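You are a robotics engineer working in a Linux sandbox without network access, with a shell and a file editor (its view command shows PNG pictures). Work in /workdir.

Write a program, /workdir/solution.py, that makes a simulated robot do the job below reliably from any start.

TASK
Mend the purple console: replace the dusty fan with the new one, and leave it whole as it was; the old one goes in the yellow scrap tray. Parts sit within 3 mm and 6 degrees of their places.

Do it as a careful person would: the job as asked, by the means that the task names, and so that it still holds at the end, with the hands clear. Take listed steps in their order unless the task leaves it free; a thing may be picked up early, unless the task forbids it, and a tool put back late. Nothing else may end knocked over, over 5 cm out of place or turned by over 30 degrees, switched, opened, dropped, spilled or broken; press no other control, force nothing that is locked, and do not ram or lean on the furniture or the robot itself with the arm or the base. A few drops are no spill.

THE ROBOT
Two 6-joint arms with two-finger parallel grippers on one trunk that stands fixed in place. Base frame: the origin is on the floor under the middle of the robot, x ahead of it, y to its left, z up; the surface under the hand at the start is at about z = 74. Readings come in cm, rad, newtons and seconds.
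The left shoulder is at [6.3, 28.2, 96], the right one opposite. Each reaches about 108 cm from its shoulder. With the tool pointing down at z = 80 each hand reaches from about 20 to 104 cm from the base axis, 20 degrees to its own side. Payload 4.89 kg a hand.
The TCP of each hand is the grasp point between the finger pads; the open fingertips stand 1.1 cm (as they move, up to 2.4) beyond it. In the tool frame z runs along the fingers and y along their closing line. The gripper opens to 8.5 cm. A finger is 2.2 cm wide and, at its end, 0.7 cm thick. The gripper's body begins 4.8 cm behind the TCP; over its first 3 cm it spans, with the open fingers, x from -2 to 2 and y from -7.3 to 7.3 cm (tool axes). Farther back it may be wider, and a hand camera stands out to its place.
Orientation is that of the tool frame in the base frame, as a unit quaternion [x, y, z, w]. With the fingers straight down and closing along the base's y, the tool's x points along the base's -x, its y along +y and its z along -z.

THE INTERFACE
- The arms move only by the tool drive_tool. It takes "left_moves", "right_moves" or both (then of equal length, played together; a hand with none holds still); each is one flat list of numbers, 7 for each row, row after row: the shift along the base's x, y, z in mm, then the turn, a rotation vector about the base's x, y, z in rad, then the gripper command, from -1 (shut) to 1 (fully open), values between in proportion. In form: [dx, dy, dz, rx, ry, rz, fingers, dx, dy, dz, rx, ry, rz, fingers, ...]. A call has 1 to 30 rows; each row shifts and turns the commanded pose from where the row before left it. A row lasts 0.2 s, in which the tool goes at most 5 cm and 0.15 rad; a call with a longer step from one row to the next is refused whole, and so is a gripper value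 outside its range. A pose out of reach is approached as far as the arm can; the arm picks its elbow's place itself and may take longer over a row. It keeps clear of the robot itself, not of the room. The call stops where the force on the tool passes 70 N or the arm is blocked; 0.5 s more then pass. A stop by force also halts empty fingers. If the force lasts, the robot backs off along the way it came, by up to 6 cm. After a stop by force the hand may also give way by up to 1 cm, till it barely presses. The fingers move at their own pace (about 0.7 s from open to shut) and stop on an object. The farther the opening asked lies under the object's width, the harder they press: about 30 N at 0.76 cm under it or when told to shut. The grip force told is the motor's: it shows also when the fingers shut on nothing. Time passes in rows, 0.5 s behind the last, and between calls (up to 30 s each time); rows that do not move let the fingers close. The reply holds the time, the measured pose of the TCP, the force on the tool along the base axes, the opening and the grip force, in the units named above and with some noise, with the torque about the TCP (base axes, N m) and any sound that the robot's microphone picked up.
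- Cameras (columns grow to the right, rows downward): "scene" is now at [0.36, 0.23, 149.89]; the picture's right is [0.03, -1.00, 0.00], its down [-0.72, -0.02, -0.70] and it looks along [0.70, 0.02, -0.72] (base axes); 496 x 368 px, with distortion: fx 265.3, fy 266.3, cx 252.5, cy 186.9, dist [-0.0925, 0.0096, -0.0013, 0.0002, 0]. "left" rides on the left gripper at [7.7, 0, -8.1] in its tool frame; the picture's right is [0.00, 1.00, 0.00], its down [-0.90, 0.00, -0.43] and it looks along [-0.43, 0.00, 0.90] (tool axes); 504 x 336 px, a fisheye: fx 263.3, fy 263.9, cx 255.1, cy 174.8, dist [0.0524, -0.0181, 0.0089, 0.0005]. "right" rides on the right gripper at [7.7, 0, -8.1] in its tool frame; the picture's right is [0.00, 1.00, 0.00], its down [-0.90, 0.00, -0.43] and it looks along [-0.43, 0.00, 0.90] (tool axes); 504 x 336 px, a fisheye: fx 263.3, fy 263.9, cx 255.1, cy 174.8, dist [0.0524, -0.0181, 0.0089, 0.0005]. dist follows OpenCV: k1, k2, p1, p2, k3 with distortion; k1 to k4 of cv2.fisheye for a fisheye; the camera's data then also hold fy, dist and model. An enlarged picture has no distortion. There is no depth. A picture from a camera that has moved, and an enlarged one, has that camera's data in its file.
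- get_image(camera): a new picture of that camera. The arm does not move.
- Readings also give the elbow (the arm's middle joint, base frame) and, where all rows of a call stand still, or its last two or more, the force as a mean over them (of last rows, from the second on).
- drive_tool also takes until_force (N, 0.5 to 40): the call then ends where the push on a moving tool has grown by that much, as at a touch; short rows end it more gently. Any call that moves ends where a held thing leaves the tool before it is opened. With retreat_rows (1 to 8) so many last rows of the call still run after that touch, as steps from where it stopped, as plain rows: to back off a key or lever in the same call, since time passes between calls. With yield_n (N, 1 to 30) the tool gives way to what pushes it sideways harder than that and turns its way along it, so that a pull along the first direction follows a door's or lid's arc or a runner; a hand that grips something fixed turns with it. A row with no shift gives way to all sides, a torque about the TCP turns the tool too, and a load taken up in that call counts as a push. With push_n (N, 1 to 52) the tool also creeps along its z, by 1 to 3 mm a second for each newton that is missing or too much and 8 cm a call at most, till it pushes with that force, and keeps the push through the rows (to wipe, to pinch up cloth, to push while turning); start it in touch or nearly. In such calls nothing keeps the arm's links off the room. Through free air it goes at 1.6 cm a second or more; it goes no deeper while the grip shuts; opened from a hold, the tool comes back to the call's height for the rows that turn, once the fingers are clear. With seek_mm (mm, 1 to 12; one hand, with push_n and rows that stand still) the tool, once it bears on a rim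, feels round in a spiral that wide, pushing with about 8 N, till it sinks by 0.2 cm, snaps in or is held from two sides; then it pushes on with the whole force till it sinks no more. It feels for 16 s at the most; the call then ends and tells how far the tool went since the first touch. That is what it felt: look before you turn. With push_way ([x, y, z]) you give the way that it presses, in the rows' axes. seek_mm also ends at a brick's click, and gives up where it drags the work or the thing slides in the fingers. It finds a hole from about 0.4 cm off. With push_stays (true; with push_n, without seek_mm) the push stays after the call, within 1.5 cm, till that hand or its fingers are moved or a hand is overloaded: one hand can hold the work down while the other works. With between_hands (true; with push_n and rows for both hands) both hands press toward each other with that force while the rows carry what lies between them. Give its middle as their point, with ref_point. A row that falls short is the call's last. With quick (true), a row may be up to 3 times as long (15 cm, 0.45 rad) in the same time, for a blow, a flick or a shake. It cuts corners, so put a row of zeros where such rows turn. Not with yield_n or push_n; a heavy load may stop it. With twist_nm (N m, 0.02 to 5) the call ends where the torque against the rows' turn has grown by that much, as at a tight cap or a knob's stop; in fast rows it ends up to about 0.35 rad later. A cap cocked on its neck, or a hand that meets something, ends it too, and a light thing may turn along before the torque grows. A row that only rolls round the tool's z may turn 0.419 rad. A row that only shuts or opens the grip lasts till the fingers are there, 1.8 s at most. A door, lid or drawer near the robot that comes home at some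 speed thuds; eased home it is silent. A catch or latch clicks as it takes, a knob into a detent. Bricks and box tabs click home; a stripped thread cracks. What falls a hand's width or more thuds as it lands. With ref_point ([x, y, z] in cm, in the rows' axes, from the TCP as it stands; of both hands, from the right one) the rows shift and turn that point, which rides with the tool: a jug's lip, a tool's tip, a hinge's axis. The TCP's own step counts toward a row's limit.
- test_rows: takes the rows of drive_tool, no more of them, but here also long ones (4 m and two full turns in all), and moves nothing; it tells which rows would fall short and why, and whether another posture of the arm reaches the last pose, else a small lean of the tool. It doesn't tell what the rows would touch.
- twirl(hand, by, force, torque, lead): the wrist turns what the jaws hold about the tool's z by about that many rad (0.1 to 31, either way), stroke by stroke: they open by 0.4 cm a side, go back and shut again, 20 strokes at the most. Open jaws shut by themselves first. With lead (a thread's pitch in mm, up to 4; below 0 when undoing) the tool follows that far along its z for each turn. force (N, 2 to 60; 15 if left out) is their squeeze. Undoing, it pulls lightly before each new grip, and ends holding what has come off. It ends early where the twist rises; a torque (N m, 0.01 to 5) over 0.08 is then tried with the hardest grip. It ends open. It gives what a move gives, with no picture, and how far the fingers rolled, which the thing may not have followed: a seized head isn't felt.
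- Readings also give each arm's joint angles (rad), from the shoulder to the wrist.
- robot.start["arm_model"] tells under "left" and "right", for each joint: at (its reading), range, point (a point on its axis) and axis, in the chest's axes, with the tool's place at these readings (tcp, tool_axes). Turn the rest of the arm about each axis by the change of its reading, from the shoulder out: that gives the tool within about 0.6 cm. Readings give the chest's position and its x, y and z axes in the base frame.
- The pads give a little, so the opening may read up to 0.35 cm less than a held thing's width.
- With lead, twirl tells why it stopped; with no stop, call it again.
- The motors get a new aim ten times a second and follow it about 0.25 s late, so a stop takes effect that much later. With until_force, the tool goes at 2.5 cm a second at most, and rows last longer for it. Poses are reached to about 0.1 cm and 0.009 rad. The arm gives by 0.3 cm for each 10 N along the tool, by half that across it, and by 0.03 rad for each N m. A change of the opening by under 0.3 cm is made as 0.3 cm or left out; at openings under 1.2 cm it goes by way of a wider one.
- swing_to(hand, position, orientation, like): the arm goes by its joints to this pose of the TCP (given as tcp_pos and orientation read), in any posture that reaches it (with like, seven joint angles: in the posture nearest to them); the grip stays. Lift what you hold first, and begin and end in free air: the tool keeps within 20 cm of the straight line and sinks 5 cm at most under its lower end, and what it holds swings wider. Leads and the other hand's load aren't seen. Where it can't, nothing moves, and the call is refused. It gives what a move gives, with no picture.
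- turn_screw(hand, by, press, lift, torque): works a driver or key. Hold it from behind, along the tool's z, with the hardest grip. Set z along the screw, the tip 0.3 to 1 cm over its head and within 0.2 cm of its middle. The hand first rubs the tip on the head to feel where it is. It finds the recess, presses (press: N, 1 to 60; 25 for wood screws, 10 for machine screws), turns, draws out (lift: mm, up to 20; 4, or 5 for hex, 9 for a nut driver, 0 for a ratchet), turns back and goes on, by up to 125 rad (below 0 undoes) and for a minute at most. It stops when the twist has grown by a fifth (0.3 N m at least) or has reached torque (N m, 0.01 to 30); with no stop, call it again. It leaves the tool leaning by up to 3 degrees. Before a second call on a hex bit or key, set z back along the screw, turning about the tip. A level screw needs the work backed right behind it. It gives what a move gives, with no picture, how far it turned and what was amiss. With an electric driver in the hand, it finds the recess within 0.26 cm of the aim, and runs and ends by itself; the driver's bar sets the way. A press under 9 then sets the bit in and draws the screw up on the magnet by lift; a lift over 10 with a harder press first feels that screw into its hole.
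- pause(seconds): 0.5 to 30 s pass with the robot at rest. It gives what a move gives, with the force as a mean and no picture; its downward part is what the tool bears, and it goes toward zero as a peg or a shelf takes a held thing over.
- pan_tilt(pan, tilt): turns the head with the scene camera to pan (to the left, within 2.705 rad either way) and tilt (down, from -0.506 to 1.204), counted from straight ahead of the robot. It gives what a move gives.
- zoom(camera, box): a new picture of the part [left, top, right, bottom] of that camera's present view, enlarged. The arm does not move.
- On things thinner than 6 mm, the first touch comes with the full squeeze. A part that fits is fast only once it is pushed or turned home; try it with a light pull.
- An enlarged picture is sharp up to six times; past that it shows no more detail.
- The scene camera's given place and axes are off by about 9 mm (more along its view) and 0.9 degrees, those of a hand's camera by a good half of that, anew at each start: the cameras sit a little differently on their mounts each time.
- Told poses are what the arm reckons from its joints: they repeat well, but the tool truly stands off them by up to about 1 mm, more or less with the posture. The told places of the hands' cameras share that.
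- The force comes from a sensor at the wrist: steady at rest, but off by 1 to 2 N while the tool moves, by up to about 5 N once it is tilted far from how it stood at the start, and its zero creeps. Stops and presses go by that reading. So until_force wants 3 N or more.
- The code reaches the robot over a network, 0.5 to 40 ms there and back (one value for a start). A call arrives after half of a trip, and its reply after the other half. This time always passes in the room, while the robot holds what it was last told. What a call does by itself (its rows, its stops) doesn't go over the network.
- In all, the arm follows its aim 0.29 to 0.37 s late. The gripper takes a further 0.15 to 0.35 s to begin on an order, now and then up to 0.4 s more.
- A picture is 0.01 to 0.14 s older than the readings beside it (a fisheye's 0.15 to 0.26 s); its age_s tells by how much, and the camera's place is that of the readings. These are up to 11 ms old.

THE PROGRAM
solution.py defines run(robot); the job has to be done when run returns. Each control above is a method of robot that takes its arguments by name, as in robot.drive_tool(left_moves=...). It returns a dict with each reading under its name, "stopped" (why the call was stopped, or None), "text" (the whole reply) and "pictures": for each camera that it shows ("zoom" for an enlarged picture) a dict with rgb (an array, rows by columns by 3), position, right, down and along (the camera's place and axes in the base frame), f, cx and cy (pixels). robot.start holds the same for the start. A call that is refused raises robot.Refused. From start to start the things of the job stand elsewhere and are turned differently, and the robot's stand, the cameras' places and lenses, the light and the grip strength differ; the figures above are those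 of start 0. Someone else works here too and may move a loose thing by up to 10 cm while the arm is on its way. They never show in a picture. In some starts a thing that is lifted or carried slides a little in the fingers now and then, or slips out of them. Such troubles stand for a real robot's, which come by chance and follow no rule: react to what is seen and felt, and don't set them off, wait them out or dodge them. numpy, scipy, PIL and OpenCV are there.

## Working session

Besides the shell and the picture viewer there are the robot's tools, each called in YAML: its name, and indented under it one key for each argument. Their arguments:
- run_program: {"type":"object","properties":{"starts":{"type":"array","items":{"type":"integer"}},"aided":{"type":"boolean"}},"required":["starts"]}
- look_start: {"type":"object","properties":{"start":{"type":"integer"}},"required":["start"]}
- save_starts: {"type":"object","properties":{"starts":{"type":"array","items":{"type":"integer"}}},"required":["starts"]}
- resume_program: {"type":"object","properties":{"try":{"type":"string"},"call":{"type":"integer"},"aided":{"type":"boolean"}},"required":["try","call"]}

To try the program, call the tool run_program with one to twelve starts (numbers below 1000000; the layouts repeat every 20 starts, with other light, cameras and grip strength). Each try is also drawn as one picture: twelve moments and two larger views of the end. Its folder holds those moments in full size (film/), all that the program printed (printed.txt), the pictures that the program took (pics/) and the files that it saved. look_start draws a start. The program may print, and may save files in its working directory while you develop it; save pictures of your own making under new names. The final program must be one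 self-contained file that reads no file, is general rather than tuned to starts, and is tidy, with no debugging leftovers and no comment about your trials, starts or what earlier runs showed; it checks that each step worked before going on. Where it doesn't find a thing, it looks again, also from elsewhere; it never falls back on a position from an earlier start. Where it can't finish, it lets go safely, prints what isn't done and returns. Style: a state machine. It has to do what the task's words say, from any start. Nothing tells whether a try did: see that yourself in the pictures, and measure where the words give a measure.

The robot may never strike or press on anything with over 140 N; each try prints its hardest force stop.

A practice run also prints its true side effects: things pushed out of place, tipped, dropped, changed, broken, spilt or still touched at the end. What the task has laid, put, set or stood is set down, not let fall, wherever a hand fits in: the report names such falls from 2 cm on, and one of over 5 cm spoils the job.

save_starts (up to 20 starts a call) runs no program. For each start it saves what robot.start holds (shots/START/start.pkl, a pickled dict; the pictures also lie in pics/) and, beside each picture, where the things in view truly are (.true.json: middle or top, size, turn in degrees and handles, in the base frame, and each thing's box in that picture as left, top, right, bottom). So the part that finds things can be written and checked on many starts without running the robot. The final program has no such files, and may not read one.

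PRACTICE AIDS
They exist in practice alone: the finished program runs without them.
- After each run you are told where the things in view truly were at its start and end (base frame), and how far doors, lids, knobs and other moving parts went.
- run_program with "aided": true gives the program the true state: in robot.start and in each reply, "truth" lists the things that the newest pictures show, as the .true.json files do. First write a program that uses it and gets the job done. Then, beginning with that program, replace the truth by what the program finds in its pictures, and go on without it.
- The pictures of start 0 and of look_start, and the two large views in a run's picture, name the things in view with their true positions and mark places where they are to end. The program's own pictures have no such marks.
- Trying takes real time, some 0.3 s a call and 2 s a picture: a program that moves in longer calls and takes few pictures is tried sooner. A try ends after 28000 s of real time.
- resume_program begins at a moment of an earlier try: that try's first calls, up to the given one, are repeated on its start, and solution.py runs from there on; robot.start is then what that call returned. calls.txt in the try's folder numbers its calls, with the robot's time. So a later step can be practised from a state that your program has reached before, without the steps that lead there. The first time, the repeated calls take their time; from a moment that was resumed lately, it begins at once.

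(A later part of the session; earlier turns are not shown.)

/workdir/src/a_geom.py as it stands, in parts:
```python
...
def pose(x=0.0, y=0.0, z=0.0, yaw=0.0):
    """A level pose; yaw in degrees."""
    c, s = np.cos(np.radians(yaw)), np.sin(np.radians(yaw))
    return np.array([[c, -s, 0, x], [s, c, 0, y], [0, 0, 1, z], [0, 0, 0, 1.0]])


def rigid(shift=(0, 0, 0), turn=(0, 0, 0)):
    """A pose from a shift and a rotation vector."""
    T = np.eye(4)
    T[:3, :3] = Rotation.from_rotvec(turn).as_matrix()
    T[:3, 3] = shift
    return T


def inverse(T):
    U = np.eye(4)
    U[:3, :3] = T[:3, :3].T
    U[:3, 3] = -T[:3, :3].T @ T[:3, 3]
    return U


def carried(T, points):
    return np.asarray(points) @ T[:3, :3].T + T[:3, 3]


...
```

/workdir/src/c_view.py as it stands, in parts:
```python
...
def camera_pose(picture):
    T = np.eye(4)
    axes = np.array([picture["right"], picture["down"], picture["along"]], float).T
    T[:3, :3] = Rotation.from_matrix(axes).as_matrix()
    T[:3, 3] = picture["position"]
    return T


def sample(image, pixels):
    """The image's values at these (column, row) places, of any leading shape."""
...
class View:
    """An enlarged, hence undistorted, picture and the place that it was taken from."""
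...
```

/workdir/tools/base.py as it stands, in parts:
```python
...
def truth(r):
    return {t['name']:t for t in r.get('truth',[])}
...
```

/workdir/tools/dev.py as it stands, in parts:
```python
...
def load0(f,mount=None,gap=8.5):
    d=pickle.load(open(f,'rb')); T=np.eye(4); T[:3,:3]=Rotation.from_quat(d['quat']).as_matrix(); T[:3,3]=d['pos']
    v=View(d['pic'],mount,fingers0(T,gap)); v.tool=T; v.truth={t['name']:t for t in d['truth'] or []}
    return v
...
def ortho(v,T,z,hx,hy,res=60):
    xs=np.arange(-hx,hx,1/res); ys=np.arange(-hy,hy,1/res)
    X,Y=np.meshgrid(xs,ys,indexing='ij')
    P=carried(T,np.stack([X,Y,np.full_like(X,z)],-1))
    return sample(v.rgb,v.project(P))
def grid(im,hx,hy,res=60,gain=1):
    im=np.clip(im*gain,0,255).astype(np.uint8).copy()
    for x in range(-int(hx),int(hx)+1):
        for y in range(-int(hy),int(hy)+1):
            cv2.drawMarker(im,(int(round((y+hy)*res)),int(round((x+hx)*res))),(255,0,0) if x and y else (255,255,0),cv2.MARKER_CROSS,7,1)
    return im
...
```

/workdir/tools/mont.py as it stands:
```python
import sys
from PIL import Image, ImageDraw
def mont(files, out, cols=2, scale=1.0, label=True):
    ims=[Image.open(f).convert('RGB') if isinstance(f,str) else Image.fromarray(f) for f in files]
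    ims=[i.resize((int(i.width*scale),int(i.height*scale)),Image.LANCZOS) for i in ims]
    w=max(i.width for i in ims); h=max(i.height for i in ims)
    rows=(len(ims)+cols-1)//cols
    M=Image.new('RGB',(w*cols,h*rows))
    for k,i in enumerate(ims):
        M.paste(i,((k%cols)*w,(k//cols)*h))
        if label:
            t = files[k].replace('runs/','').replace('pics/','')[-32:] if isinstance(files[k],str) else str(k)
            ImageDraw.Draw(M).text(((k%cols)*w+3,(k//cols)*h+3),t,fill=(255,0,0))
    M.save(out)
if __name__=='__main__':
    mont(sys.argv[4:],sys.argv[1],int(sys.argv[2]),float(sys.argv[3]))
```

View /workdir/view/m.png

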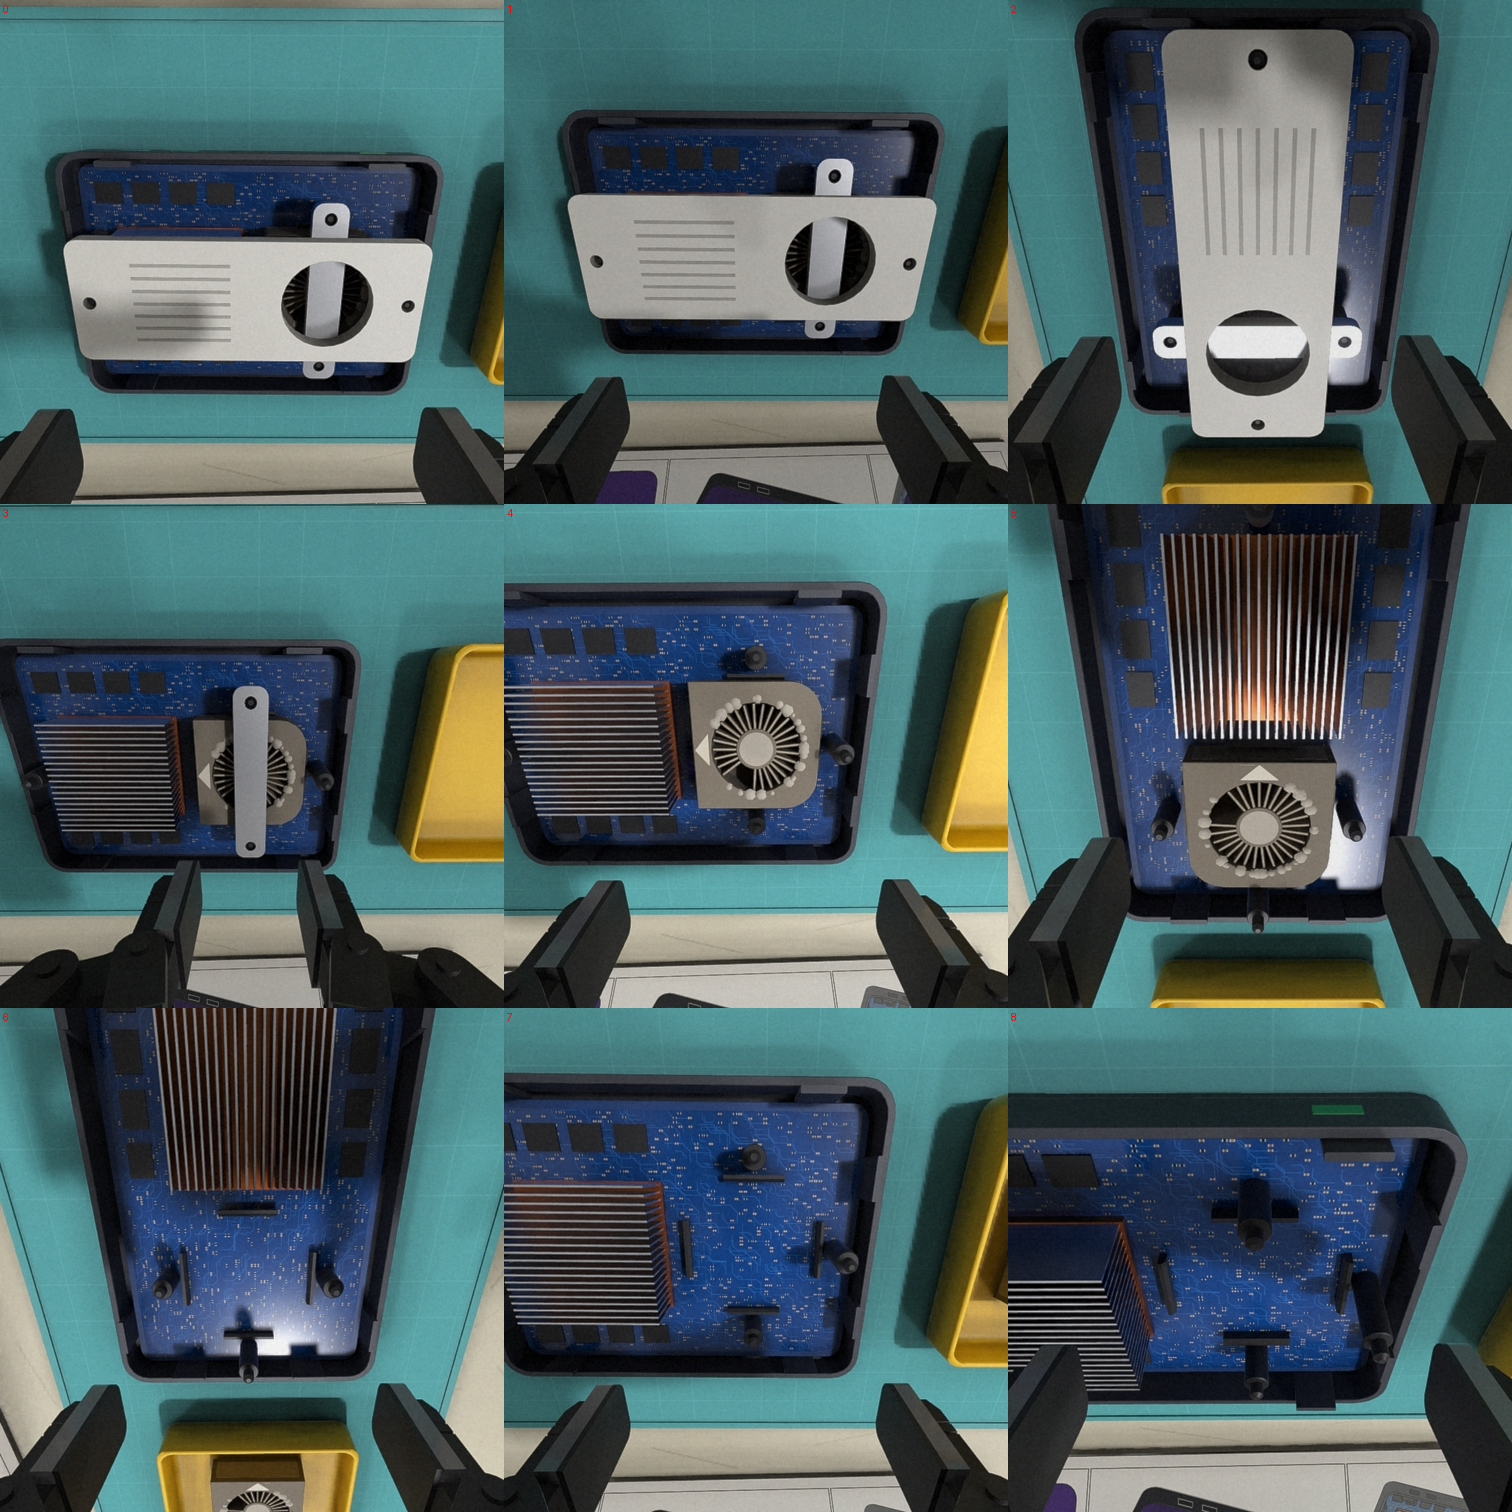

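```bash
cd /workdir && cat > /tmp/a.py <<'E'
exec(open('/workdir/tools/dev.py').read())
M=rigid((0.052,0.446,0.252),(0.003,0.005,0.001))
v=load0('runs/011_start0/p2z.pkl',M)
for k,t in v.truth.items(): print(k,t)
v2=load0('runs/012_start0/b0.pkl',M,3.5)
for k,t in v2.truth.items(): print(k,t)
T=pose(69.9,2.95,0)
a=grid(ortho(v,T,78.8,7,10,70),7,10,70)
mont([a],'view/m.png',1)
import glob
S=set()
for s in range(20):
    j=json.load(open(glob.glob(f'shots/{s}/pics/*scene*.true.json')[0]))
    if s==0: print(j)
    th=j if isinstance(j,list) else j.get('things',j)
    for t in th: S.add((t['name'],tuple(t['size'])))
print(sorted(S))
E
python3 /tmp/a.py
```

```text
new fan {'name': 'new fan', 'centre': [67.5, -14.5, 75.6], 'size': [5.6, 5.6, 1.8], 'yaw': -90.0, 'tilt': 0, 'foot_top_z': [74.7, 76.5]}
air duct {'name': 'air duct', 'centre': [69.9, 2.9, 78.4], 'size': [16.0, 5.8, 0.9], 'yaw': -90.0, 'tilt': 0, 'foot_top_z': [77.9, 78.8]}
fan bracket {'name': 'fan bracket', 'centre': [70.0, 6.5, 77.5], 'size': [1.6, 8.8, 0.7], 'yaw': -90.0, 'tilt': 0, 'foot_top_z': [77.1, 77.8]}
console cover {'name': 'console cover', 'centre': [45.9, -10.0, 75.9], 'size': [17.6, 12.6, 3.9], 'yaw': -90.0, 'tilt': 0, 'foot_top_z': [74.0, 77.9]}
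dusty fan {'name': 'dusty fan', 'centre': [69.9, 6.5, 76.2], 'size': [5.6, 5.6, 1.8], 'yaw': -90.0, 'tilt': 0, 'foot_top_z': [75.3, 77.1]}
scrap {'name': 'scrap', 'top': [69.5, 21.2, 75.1], 'size': [10.0, 10.0], 'yaw': -90.0}
console case {'name': 'console case', 'centre': [69.9, 2.9, 76.6], 'size': [17.6, 12.6, 3.9], 'yaw': -90.0, 'tilt': 0, 'foot_top_z': [74.7, 78.6]}
work tray {'name': 'work tray', 'centre': [69.5, 3.0, 74.3], 'size': [52.0, 23.0, 0.7], 'yaw': -90.0, 'tilt': 0, 'foot_top_z': [74.0, 74.7]}
yellow scrap tray {'name': 'yellow scrap tray', 'centre': [69.5, 21.2, 76.0], 'size': [11.2, 11.2, 2.6], 'yaw': -90.0, 'tilt': 0, 'foot_top_z': [74.7, 77.3]}
console leaflet {'name': 'console leaflet', 'centre': [95.4, 1.8, 87.3], 'size': [42.0, 19.3, 26.5], 'yaw': -88.0, 'tilt': 0, 'foot_top_z': [74.0, 100.5]}
new fan {'name': 'new fan', 'centre': [67.5, -14.5, 75.6], 'size': [5.6, 5.6, 1.8], 'yaw': -90.0, 'tilt': 0, 'foot_top_z': [74.7, 76.5]}
air duct {'name': 'air duct', 'centre': [46.0, 12.0, 74.4], 'size': [16.0, 5.8, 0.9], 'yaw': -90.0, 'tilt': 0, 'foot_top_z': [74.0, 74.9]}
fan bracket {'name': 'fan bracket', 'centre': [70.0, 6.5, 77.5], 'size': [1.6, 8.8, 0.7], 'yaw': -90.0, 'tilt': 0, 'foot_top_z': [77.1, 77.8]}
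console cover {'name': 'console cover', 'centre': [45.9, -10.0, 75.9], 'size': [17.6, 12.6, 3.9], 'yaw': -90.0, 'tilt': 0, 'foot_top_z': [74.0, 77.9]}
dusty fan {'name': 'dusty fan', 'centre': [69.9, 6.5, 76.2], 'size': [5.6, 5.6, 1.8], 'yaw': -90.0, 'tilt': 0, 'foot_top_z': [75.3, 77.1]}
scrap {'name': 'scrap', 'top': [69.5, 21.2, 75.1], 'size': [10.0, 10.0], 'yaw': -90.0}
console case {'name': 'console case', 'centre': [69.9, 2.9, 76.6], 'size': [17.6, 12.6, 3.9], 'yaw': -90.0, 'tilt': 0, 'foot_top_z': [74.7, 78.6]}
work tray {'name': 'work tray', 'centre': [69.5, 3.0, 74.3], 'size': [52.0, 23.0, 0.7], 'yaw': -90.0, 'tilt': 0, 'foot_top_z': [74.0, 74.7]}
yellow scrap tray {'name': 'yellow scrap tray', 'centre': [69.5, 21.2, 76.0], 'size': [11.2, 11.2, 2.6], 'yaw': -90.0, 'tilt': 0, 'foot_top_z': [74.7, 77.3]}
console leaflet {'name': 'console leaflet', 'centre': [95.4, 1.8, 87.3], 'size': [42.0, 19.3, 26.5], 'yaw': -88.0, 'tilt': 0, 'foot_top_z': [74.0, 100.5]}
{'time_s': 0.0, 'things': [{'name': 'new fan', 'centre': [67.5, -14.5, 75.6], 'size': [5.6, 5.6, 1.8], 'yaw': -90.0, 'tilt': 0, 'foot_top_z': [74.7, 76.5], 'box': [290, 192, 308, 207]}, {'name': 'console cover', 'centre': [69.5, 3.0, 78.5], 'size': [17.6, 12.6, 3.9], 'yaw': -90.0, 'tilt': 0, 'foot_top_z': [76.5, 80.4], 'box': [227, 175, 276, 206]}, {'name': 'scrap', 'top': [69.5, 21.2, 75.1], 'size': [10.0, 10.0], 'yaw': -90.0}, {'name': 'yellow scrap tray', 'centre': [69.5, 21.2, 76.0], 'size': [11.2, 11.2, 2.6], 'yaw': -90.0, 'tilt': 0, 'foot_top_z': [74.7, 77.3], 'box': [187, 180, 220, 206]}, {'name': 'console case', 'centre': [69.5, 3.0, 76.6], 'size': [17.6, 12.6, 3.9], 'yaw': -90.0, 'tilt': 0, 'foot_top_z': [74.7, 78.6], 'box': [228, 204, 276, 209]}, {'name': 'work tray', 'centre': [69.5, 3.0, 74.3], 'size':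 [52.0, 23.0, 0.7], 'yaw': -90.0, 'tilt': 0, 'foot_top_z': [74.0, 74.7], 'box': [179, 175, 324, 223]}]}
[('console case', (17.6, 12.6, 3.9)), ('console cover', (17.6, 12.6, 3.9)), ('console leaflet', (42.0, 19.3, 26.5)), ('new fan', (5.6, 5.6, 1.8)), ('scrap', (10.0, 10.0)), ('work tray', (52.0, 23.0, 0.7)), ('yellow scrap tray', (11.2, 11.2, 2.6))]
```

View /workdir/view/m.png

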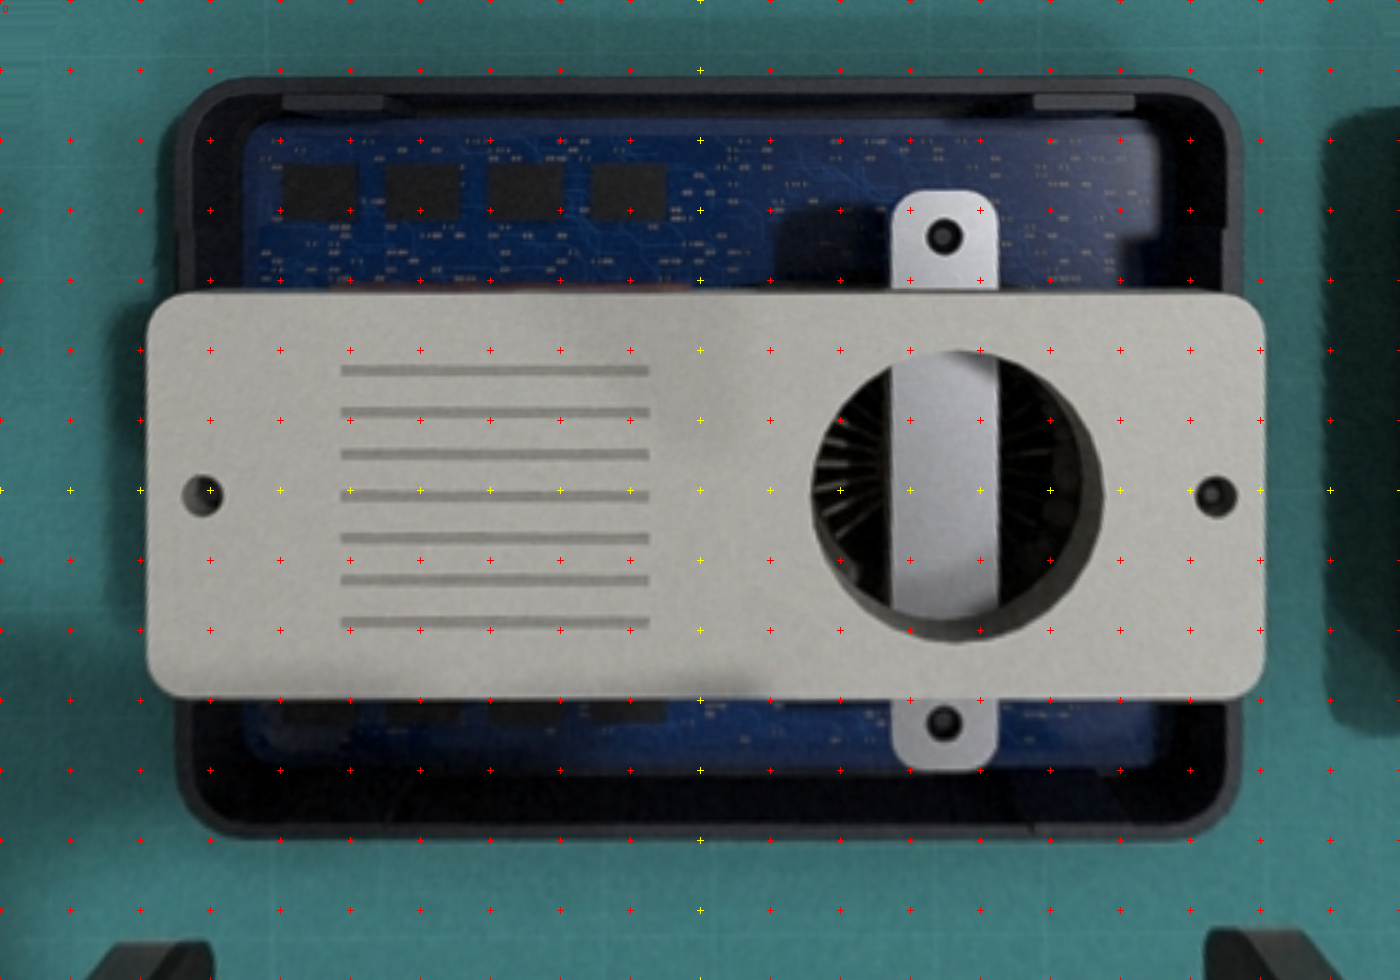

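```bash
cd /workdir && cat > /tmp/a.py <<'E'
exec(open('/workdir/tools/dev.py').read())
M=rigid((0.052,0.446,0.252),(0.003,0.005,0.001))
T=pose(69.98,6.6,0)
v=load0('runs/012_start0/b0.pkl',M,3.5)
a=grid(ortho(v,T,77.8,5,4,80),5,4,80)
v=load0('runs/012_start0/f0.pkl',M)
b=grid(ortho(v,T,77.1,5,4,80),5,4,80)
from PIL import Image
j=json.load(open('runs/002_start0/pics/007_zoom.json')); print(j)
j['rgb']=np.array(Image.open('runs/002_start0/pics/007_zoom.png').convert('RGB'))
if 'f' in j and 'position' in j:
    v=View(j,M)
    c=grid(ortho(v,pose(67.5,-14.5),76.5,5,4,80),5,4,80,2)
    mont([a,b,c],'view/m.png',3)
else: mont([a,b],'view/m.png',3)
E
python3 /tmp/a.py
```

```text
{'position': [50.07, -16.36, 113.58], 'right': [-0.0029, 1.0, -0.0005], 'down': [0.9029, 0.0028, 0.4298], 'along': [0.4298, 0.0008, -0.9029], 'f': 1629.2, 'cx': 125.0, 'cy': 282.3, 'age_s': 0.241}
```

View /workdir/view/m.png

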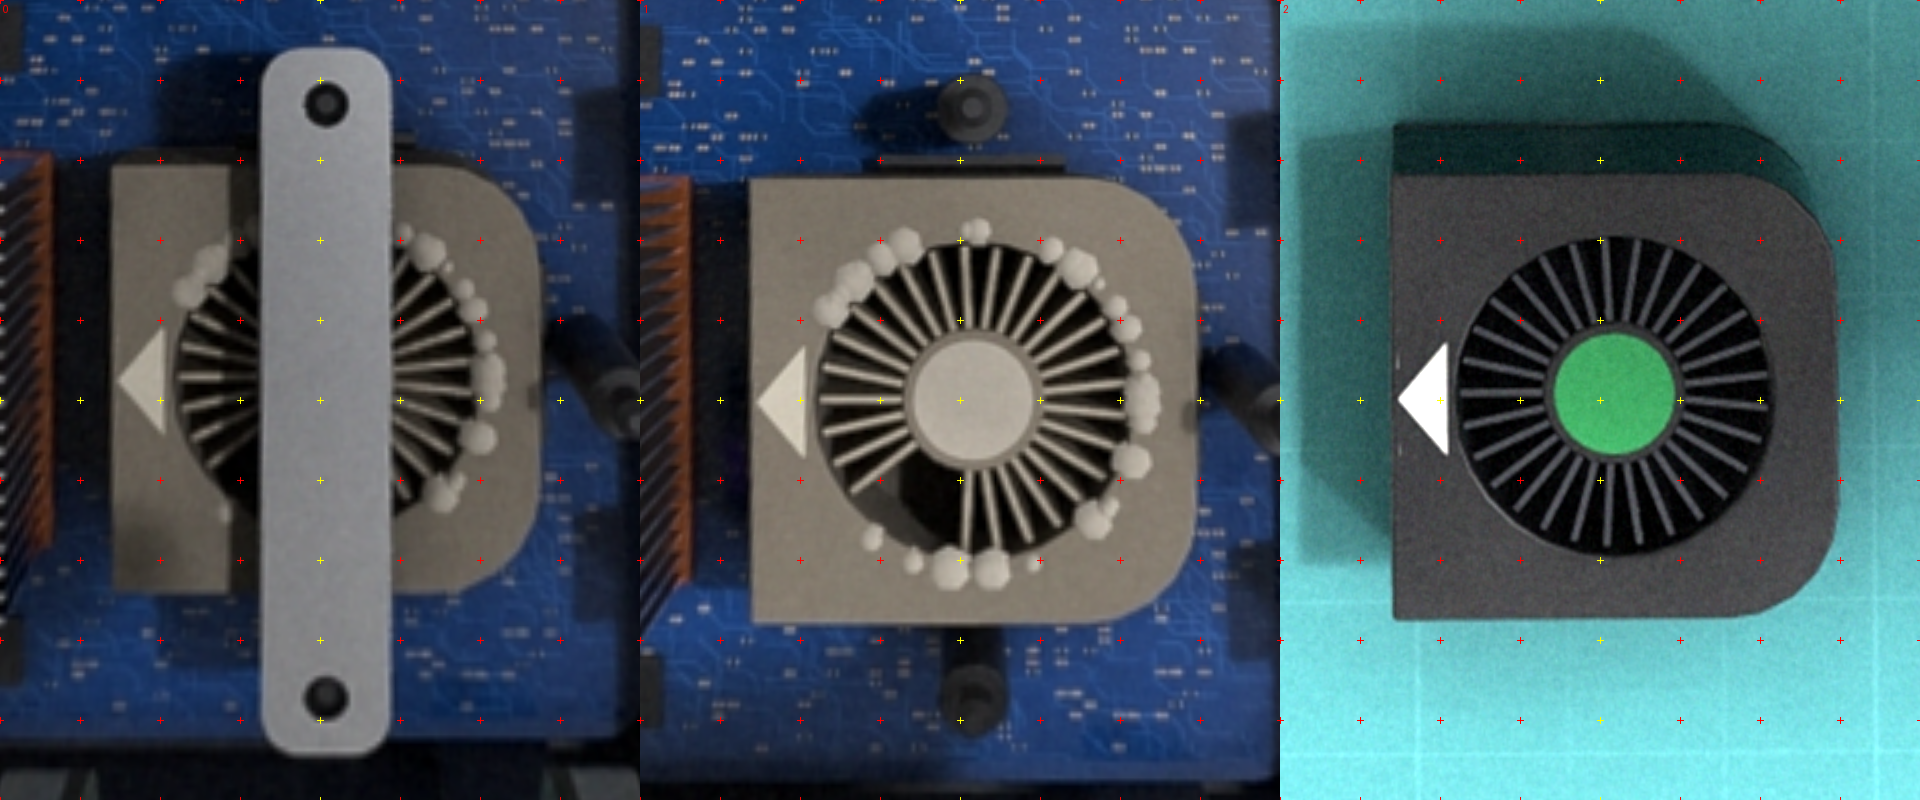

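```bash
cd /workdir && cat > /tmp/a.py <<'E'
exec(open('/workdir/tools/dev.py').read())
M=rigid((0.052,0.446,0.252),(0.003,0.005,0.001))
T=pose(69.98,3.1,0)
v=load0('runs/012_start0/b0.pkl',M,3.5)
v2=load0('runs/013_start0/e1.pkl',M)
ims=[grid(ortho(v,T,76.5,7,9.5,50),7,9.5,50,1.8),grid(ortho(v2,T,75.3,7,9.5,50),7,9.5,50,1.8),grid(ortho(v,T,77.8,7,9.5,50),7,9.5,50,1.3)]
v3=load0('runs/013_start0/e0.pkl',M)
ims.append(grid(ortho(v3,pose(69.5,21.2),77.3,7,9.5,50),7,9.5,50,1))
mont(ims,'view/m.png',2)
E
python3 /tmp/a.py
```

```text
(no output)
```

View /workdir/view/m.png

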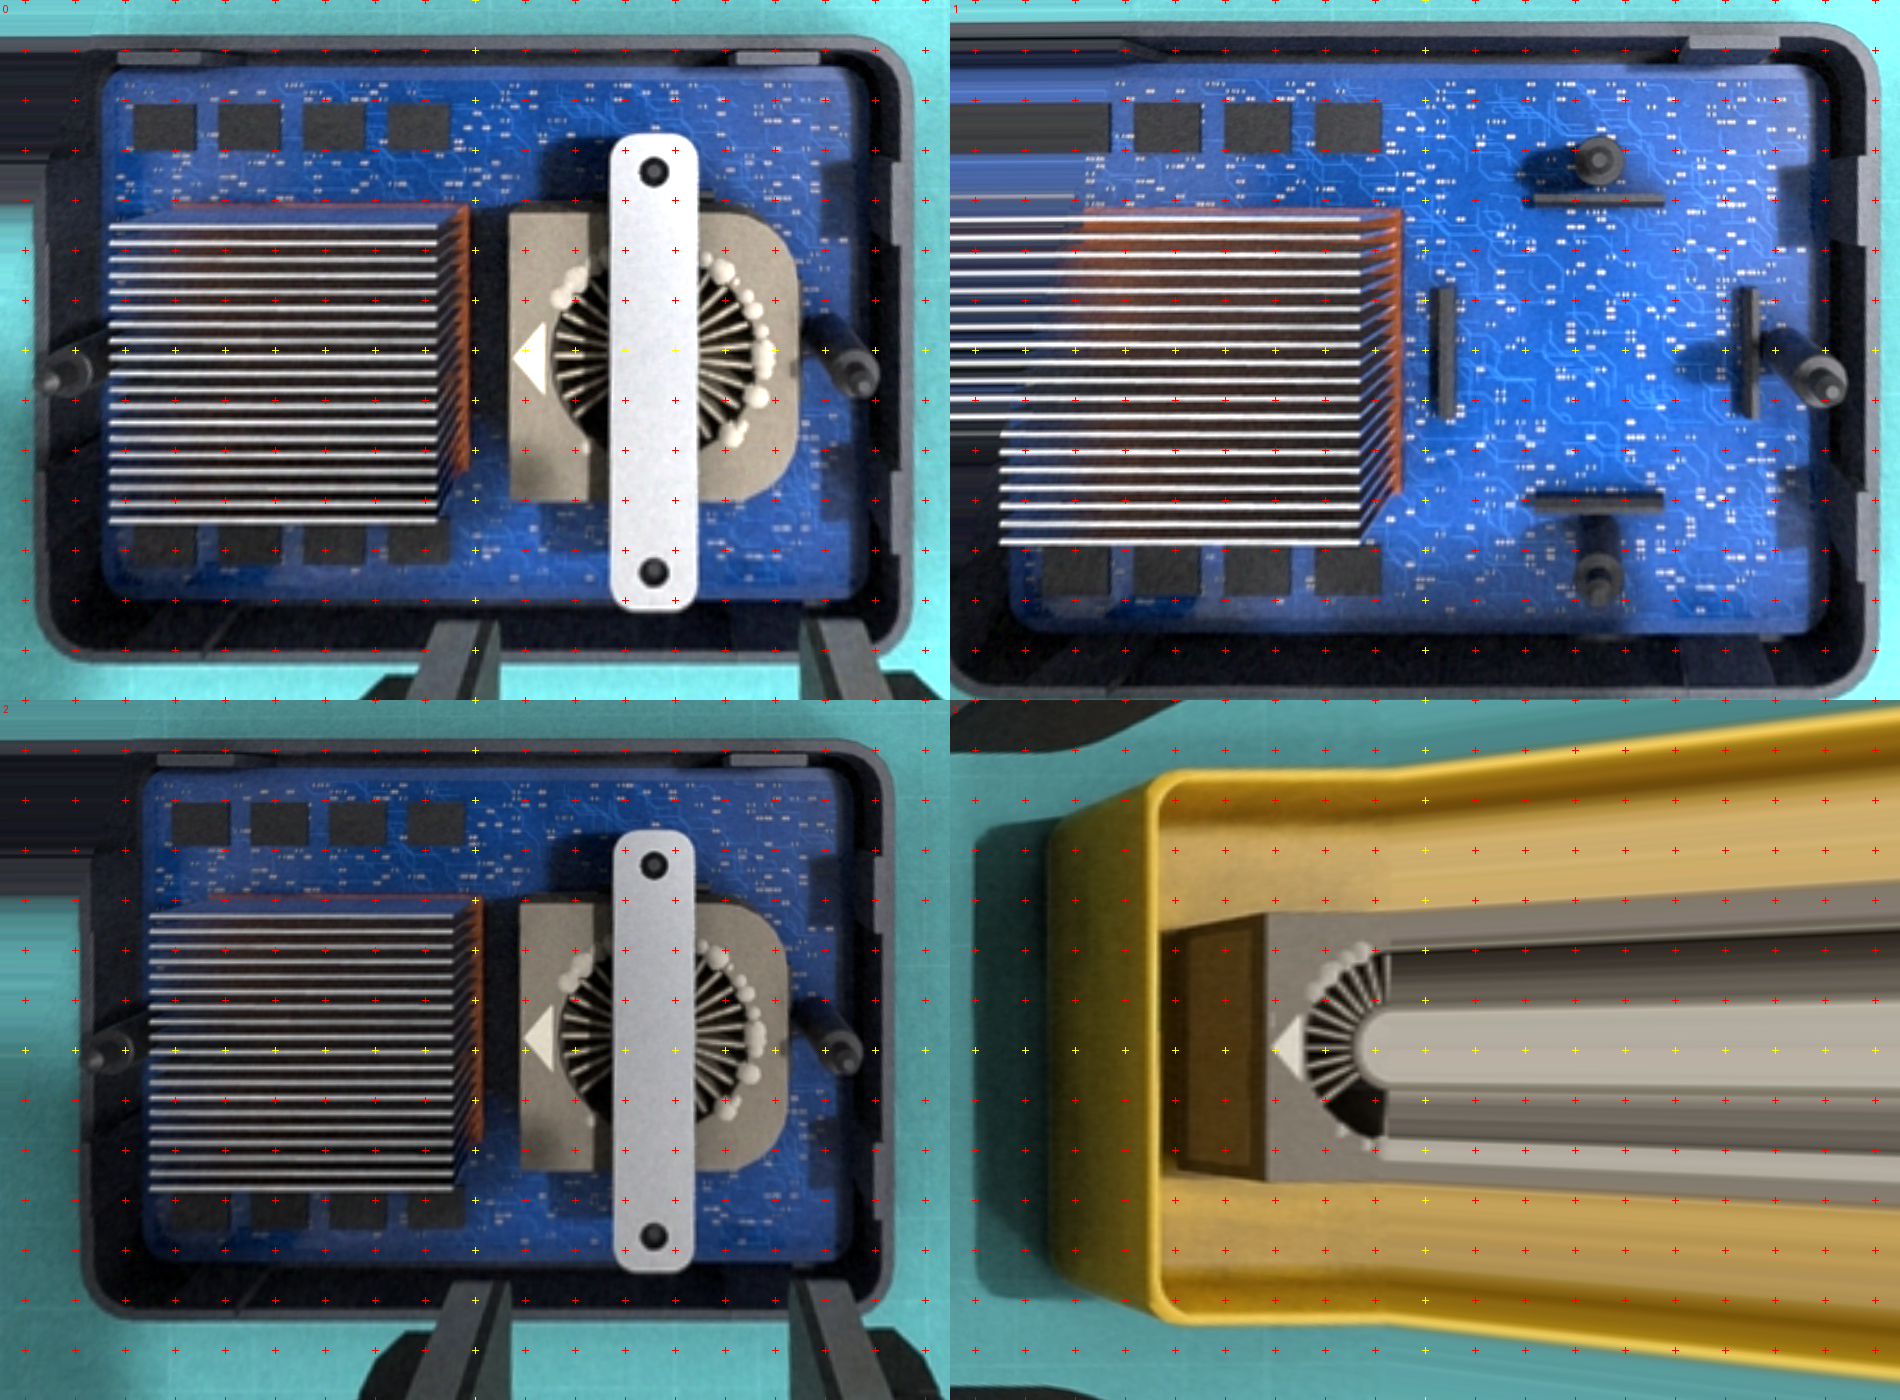

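```bash
cd /workdir && cut -c1-230 runs/011_start0/printed.txt | head -40; echo ......; cut -c1-260 runs/015_start0/printed.txt | grep -v '^    ' | tail -45
```

```text
lift [69.52, 2.94, 91.95] [ 0.2 -0.  90.2] F [0.4, 0.0, -1.3] T [-0.01, 0.07, -0.01] gap 4.2 29.8  
over [46.05, -10.02, 90.03] [-0.1 -0.1 89.7] F [0.6, 0.4, -0.9] T [-0.06, 0.09, 0.01] gap 4.2 29.9  
over [45.96, -10.05, 80.3] [-0.2  0.  90. ] F [0.1, 0.0, -0.6] T [0.01, 0.02, 0.03] gap 4.2 29.0  
set [45.94, -10.04, 79.24] [ 0.   0.  90.1] F [-0.1, -0.4, 1.3] T [0.13, 0.25, 0.09] gap 4.2 29.6 stopped in row 8 (right hand): the force on the tool changed 
open [45.94, -10.04, 79.24] [ 0.  0. 90.] F [0.3, 0.1, 0.0] T [-0.02, 0.06, 0.01] gap 6.05 0.0  
    {'name': 'air duct', 'centre': [69.9, 2.9, 78.4], 'size': [16.0, 5.8, 0.9], 'yaw': -90.0, 'tilt': 0, 'foot_top_z': [77.9, 78.8]}
    {'name': 'fan bracket', 'centre': [70.0, 6.5, 77.5], 'size': [1.6, 8.8, 0.7], 'yaw': -90.0, 'tilt': 0, 'foot_top_z': [77.1, 77.8]}
    {'name': 'console cover', 'centre': [45.9, -10.0, 75.9], 'size': [17.6, 12.6, 3.9], 'yaw': -90.0, 'tilt': 0, 'foot_top_z': [74.0, 77.9]}
    {'name': 'dusty fan', 'centre': [69.9, 6.5, 76.2], 'size': [5.6, 5.6, 1.8], 'yaw': -90.0, 'tilt': 0, 'foot_top_z': [75.3, 77.1]}
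    {'name': 'console case', 'centre': [69.9, 2.9, 76.6], 'size': [17.6, 12.6, 3.9], 'yaw': -90.0, 'tilt': 0, 'foot_top_z': [74.7, 78.6]}
    {'name': 'air duct', 'centre': [69.9, 2.9, 78.4], 'size': [16.0, 5.8, 0.9], 'yaw': -90.0, 'tilt': 0, 'foot_top_z': [77.9, 78.8]}
    {'name': 'fan bracket', 'centre': [70.0, 6.5, 77.5], 'size': [1.6, 8.8, 0.7], 'yaw': -90.0, 'tilt': 0, 'foot_top_z': [77.1, 77.8]}
    {'name': 'console cover', 'centre': [45.9, -10.0, 75.9], 'size': [17.6, 12.6, 3.9], 'yaw': -90.0, 'tilt': 0, 'foot_top_z': [74.0, 77.9]}
    {'name': 'dusty fan', 'centre': [69.9, 6.5, 76.2], 'size': [5.6, 5.6, 1.8], 'yaw': -90.0, 'tilt': 0, 'foot_top_z': [75.3, 77.1]}
    {'name': 'console case', 'centre': [69.9, 2.9, 76.6], 'size': [17.6, 12.6, 3.9], 'yaw': -90.0, 'tilt': 0, 'foot_top_z': [74.7, 78.6]}
......
grip [46.03, 11.94, 76.13] [ 0.1  0.1 90. ] F [0.0, 0.1, 1.0] T [0.0, -0.02, 0.0] gap 5.75 29.7  
set 0 0 [69.97, 2.9, 80.05] [ 0.2  0.  90. ] F [-0.3, -0.5, 1.4] T [0.09, 0.01, 0.03] gap 5.75 29.7 STOP 
set 0.12 0 [70.02, 2.87, 80.57] [ 0.  -0.2 90. ] F [-0.6, -0.5, -0.4] T [-0.01, 0.05, 0.06] gap 5.75 29.7 STOP 
set 0 0.12 [69.95, 3.09, 80.72] [ 0.  -0.2 89.9] F [-0.3, 0.2, 0.2] T [-0.04, -0.04, 0.01] gap 5.75 29.2 STOP 
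set 0.2 0.2 [70.14, 3.1, 80.74] [-0.2 -0.  89.9] F [-0.2, -0.4, 1.4] T [0.07, -0.03, 0.01] gap 5.75 30.1 STOP 
seek [70.01, 2.91, 80.04] [ 0.1 -0.1 90. ] F [-0.3, -0.3, 1.1] T [0.0, -0.05, 0.02] gap 5.75 29.4 stopped in row 3 (right hand): it sank and bears again, or is held from two sides; the commanded pose is now the measured one ['the right tool went since the firs
4.100000000000023
 [69.99, 2.9, 80.12] [ 0.2  0.  90. ] F [-0.5, -0.1, 0.0] T [0.01, -0.07, 0.01] gap 5.75 29.6  
grip [45.94, -9.95, 79.17] [ 0.  -0.2 90. ] F [0.3, -0.1, 0.8] T [0.02, 0.02, 0.01] gap 4.2 29.6  
set 0.4 0 [70.36, 2.94, 82.17] [ 0.1 -0.1 90.2] F [0.3, -0.2, 0.9] T [-0.1, 0.08, 0.03] gap 4.2 29.5 STOP 
set 0 0.4 [69.97, 3.29, 82.05] [ 0.  0. 90.] F [-0.2, -0.2, -0.5] T [0.01, -0.03, 0.0] gap 4.2 28.9 STOP 
set 0.2 0 [70.16, 2.88, 82.34] [ 0.  -0.2 90. ] F [0.2, -0.7, 0.4] T [0.12, 0.05, 0.03] gap 4.2 29.4 STOP 
set 0 0.2 [69.92, 3.13, 81.9] [-0.2 -0.3 89.8] F [0.1, -0.4, 0.8] T [0.13, -0.02, -0.02] gap 4.2 29.5 STOP 
set 0.1 0 [70.03, 2.9, 82.27] [ 0.  -0.3 90. ] F [0.1, 0.3, 0.5] T [0.08, 0.02, 0.0] gap 4.2 29.4 STOP 
set 0 0.1 [69.98, 3.05, 81.85] [-0.1 -0.2 90.2] F [0.2, 0.2, 1.8] T [0.22, 0.02, 0.0] gap 4.2 29.6 STOP 
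set 0 0 [69.95, 3.0, 81.88] [-0.  -0.2 90.2] F [-0.6, 0.6, 0.8] T [0.14, 0.04, 0.01] gap 4.2 29.5 STOP 
A [69.94, 2.98, 81.86] [ 0.  -0.2 89.8] F [-0.4, 2.5, 2.1] T [0.31, 0.05, 0.08] gap 4.2 29.4  
A [69.96, 2.95, 81.83] [-0.1 -0.4 89.7] F [-0.9, 2.3, 4.1] T [0.36, 0.06, 0.05] gap 4.2 29.3  
A [69.97, 2.96, 81.79] [ 0.  -0.3 89.7] F [-1.7, -0.2, 5.8] T [0.4, 0.0, 0.06] gap 4.2 29.6  
A [69.98, 2.94, 81.78] [ 0.  -0.3 89.8] F [-2.7, 0.9, 8.3] T [0.4, 0.11, 0.09] gap 4.2 29.9  
A [69.98, 2.97, 81.77] [ 0.  -0.2 89.8] F [-2.6, -0.9, 10.0] T [0.33, 0.07, 0.11] gap 4.2 29.8  
A [69.98, 2.97, 81.76] [ 0.  -0.2 89.8] F [-3.2, 1.1, 12.1] T [0.23, 0.17, 0.1] gap 4.2 30.0  
A [69.99, 2.96, 81.76] [ 0.  -0.2 89.8] F [-3.7, 0.6, 14.3] T [0.2, 0.17, 0.11] gap 4.2 29.7  
A [70.0, 2.99, 81.75] [ 0.1 -0.1 89.9] F [-4.3, -1.2, 16.0] T [0.15, 0.17, 0.16] gap 4.2 29.8  
A [70.01, 2.99, 81.75] [ 0.1 -0.1 89.9] F [-3.9, 0.6, 17.9] T [0.21, 0.21, 0.15] gap 4.2 29.9  
A [69.95, 2.98, 81.66] [ 0.  -0.2 89.8] F [-4.8, 0.2, 21.3] T [0.19, 0.24, 0.1] gap 4.2 29.9  ['heard: snap']
```

```bash
cd /workdir && cat > /tmp/a.py <<'E'
exec(open('/workdir/tools/dev.py').read())
ims=[]
for s in range(20):
    st=pickle.load(open(f'shots/{s}/start.pkl','rb')); p=st['pictures']['scene']
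    if s==0: print({k:v for k,v in p.items() if k!='rgb'}); print({k:v for k,v in st['pictures']['right'].items() if k!='rgb'}); print([k for k in st])
    C=camera_pose(p); K=np.array([[p['f'],0,p['cx']],[0,p['fy'],p['cy']],[0,0,1]])
    X,Y=np.meshgrid(np.arange(110,15,-1/3),np.arange(60,-60,-1/3),indexing='ij')
    P=carried(inverse(C),np.stack([X,Y,np.full_like(X,74)],-1).reshape(-1,3))
    px=cv2.projectPoints(P,np.zeros(3),np.zeros(3),K,np.array(p['dist'],float))[0].reshape(*X.shape,2)
    im=sample(np.asarray(p['rgb'],np.float32),px).astype(np.uint8).copy()
    for x in (30,40): cv2.line(im,(0,(110-x)*3),(360,(110-x)*3),(255,0,0),1)
    ims.append(im)
mont(ims,'view/m.png',5)
E
python3 /tmp/a.py
```

```text
{'position': array([  0.36,   0.23, 149.89]), 'right': array([ 0.026, -1.   ,  0.   ]), 'down': array([-0.715, -0.019, -0.699]), 'along': array([ 0.698,  0.018, -0.716]), 'f': 265.3, 'cx': 252.5, 'cy': 186.9, 'fy': 266.3, 'dist': array([-0.092,  0.01 , -0.001,  0.   ,  0.   ]), 'model': 'radial', 'age_s': 0.101}
{'position': array([ 50.08, -16.37, 113.59]), 'right': array([-0.003,  1.   , -0.001]), 'down': array([0.903, 0.003, 0.43 ]), 'along': array([ 0.43 ,  0.001, -0.903]), 'f': 263.3, 'cx': 255.1, 'cy': 174.8, 'fy': 263.9, 'dist': array([ 0.052, -0.018,  0.009,  0.001]), 'model': 'fisheye', 'age_s': 0.234}
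['stopped', 'text', 'time_s', 'left_tcp_pos', 'left_orientation', 'left_ft_force', 'left_wrist_torque', 'left_finger_gap', 'left_gripper_force', 'left_joint angles', 'left_elbow', 'right_tcp_pos', 'right_orientation', 'right_ft_force', 'right_wrist_torque', 'right_finger_gap', 'right_gripper_force', 'right_joint angles', 'right_elbow', 'chest position', 'chest axes', 'head pan, tilt', 'pictures', 'arm_model']
```

View /workdir/view/m.png

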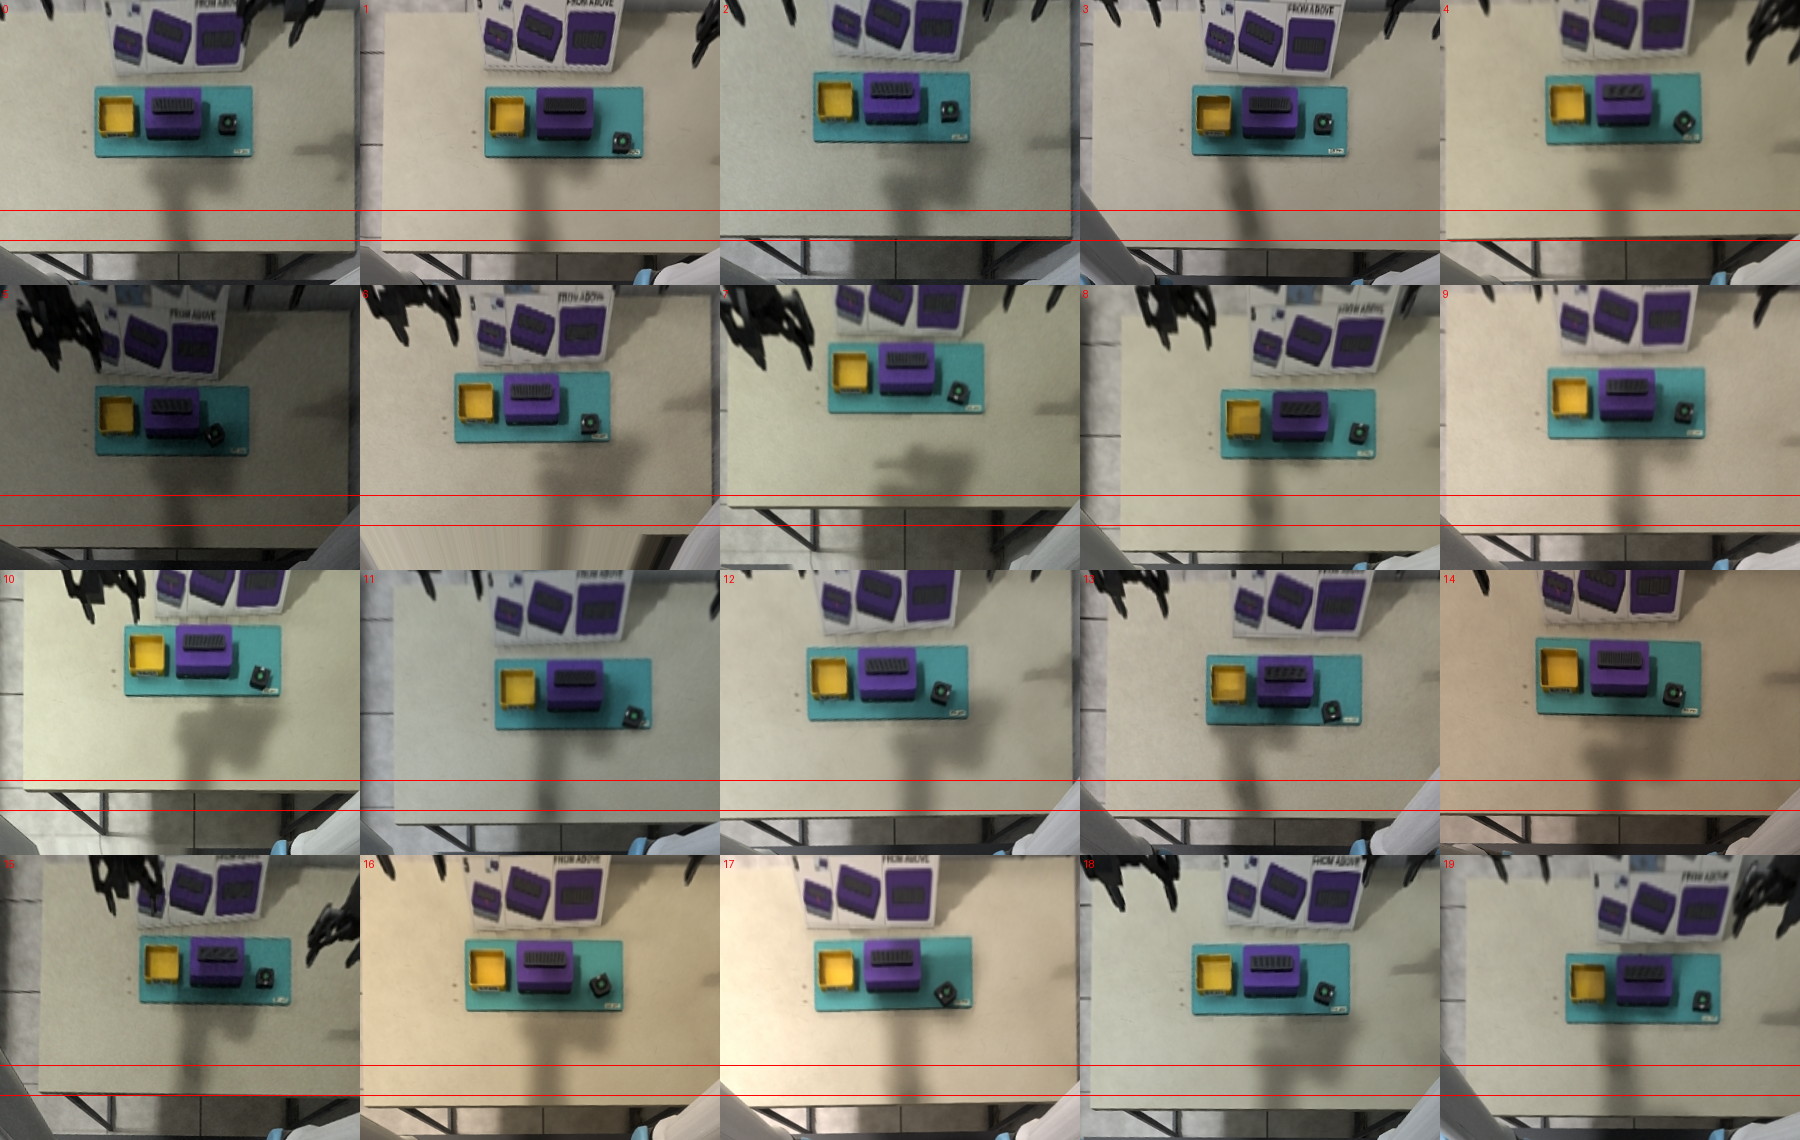

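```bash
cd /workdir && ls runs/013_start0/film; python3 -c "
from PIL import Image
im=Image.open('runs/013_start0/film.png'); print(im.size)
w,h=im.size
im.crop((0,int(h*0.58),w,h)).save('view/m.png')"; grep -h "went since" runs/015_start0/printed.txt | cut -c200-; tail -5 runs/015_start0/calls.txt | cut -c1-300
```

```text
00_60s.png
01_65s.png
02_76s.png
03_84s.png
04_95s.png
05_101s.png
06_114s.png
07_121s.png
08_137s.png
09_145s.png
10_162s.png
11_162s.png
(1280, 1000)
 is now the measured one ['the right tool went since the first touch: [-0.16, -0.13, -0.68]']
224 346.4 s drive_tool
225 347.3 s drive_tool
226 349.0 s drive_tool
227 350.3 s drive_tool
228 350.4 s get_image
```

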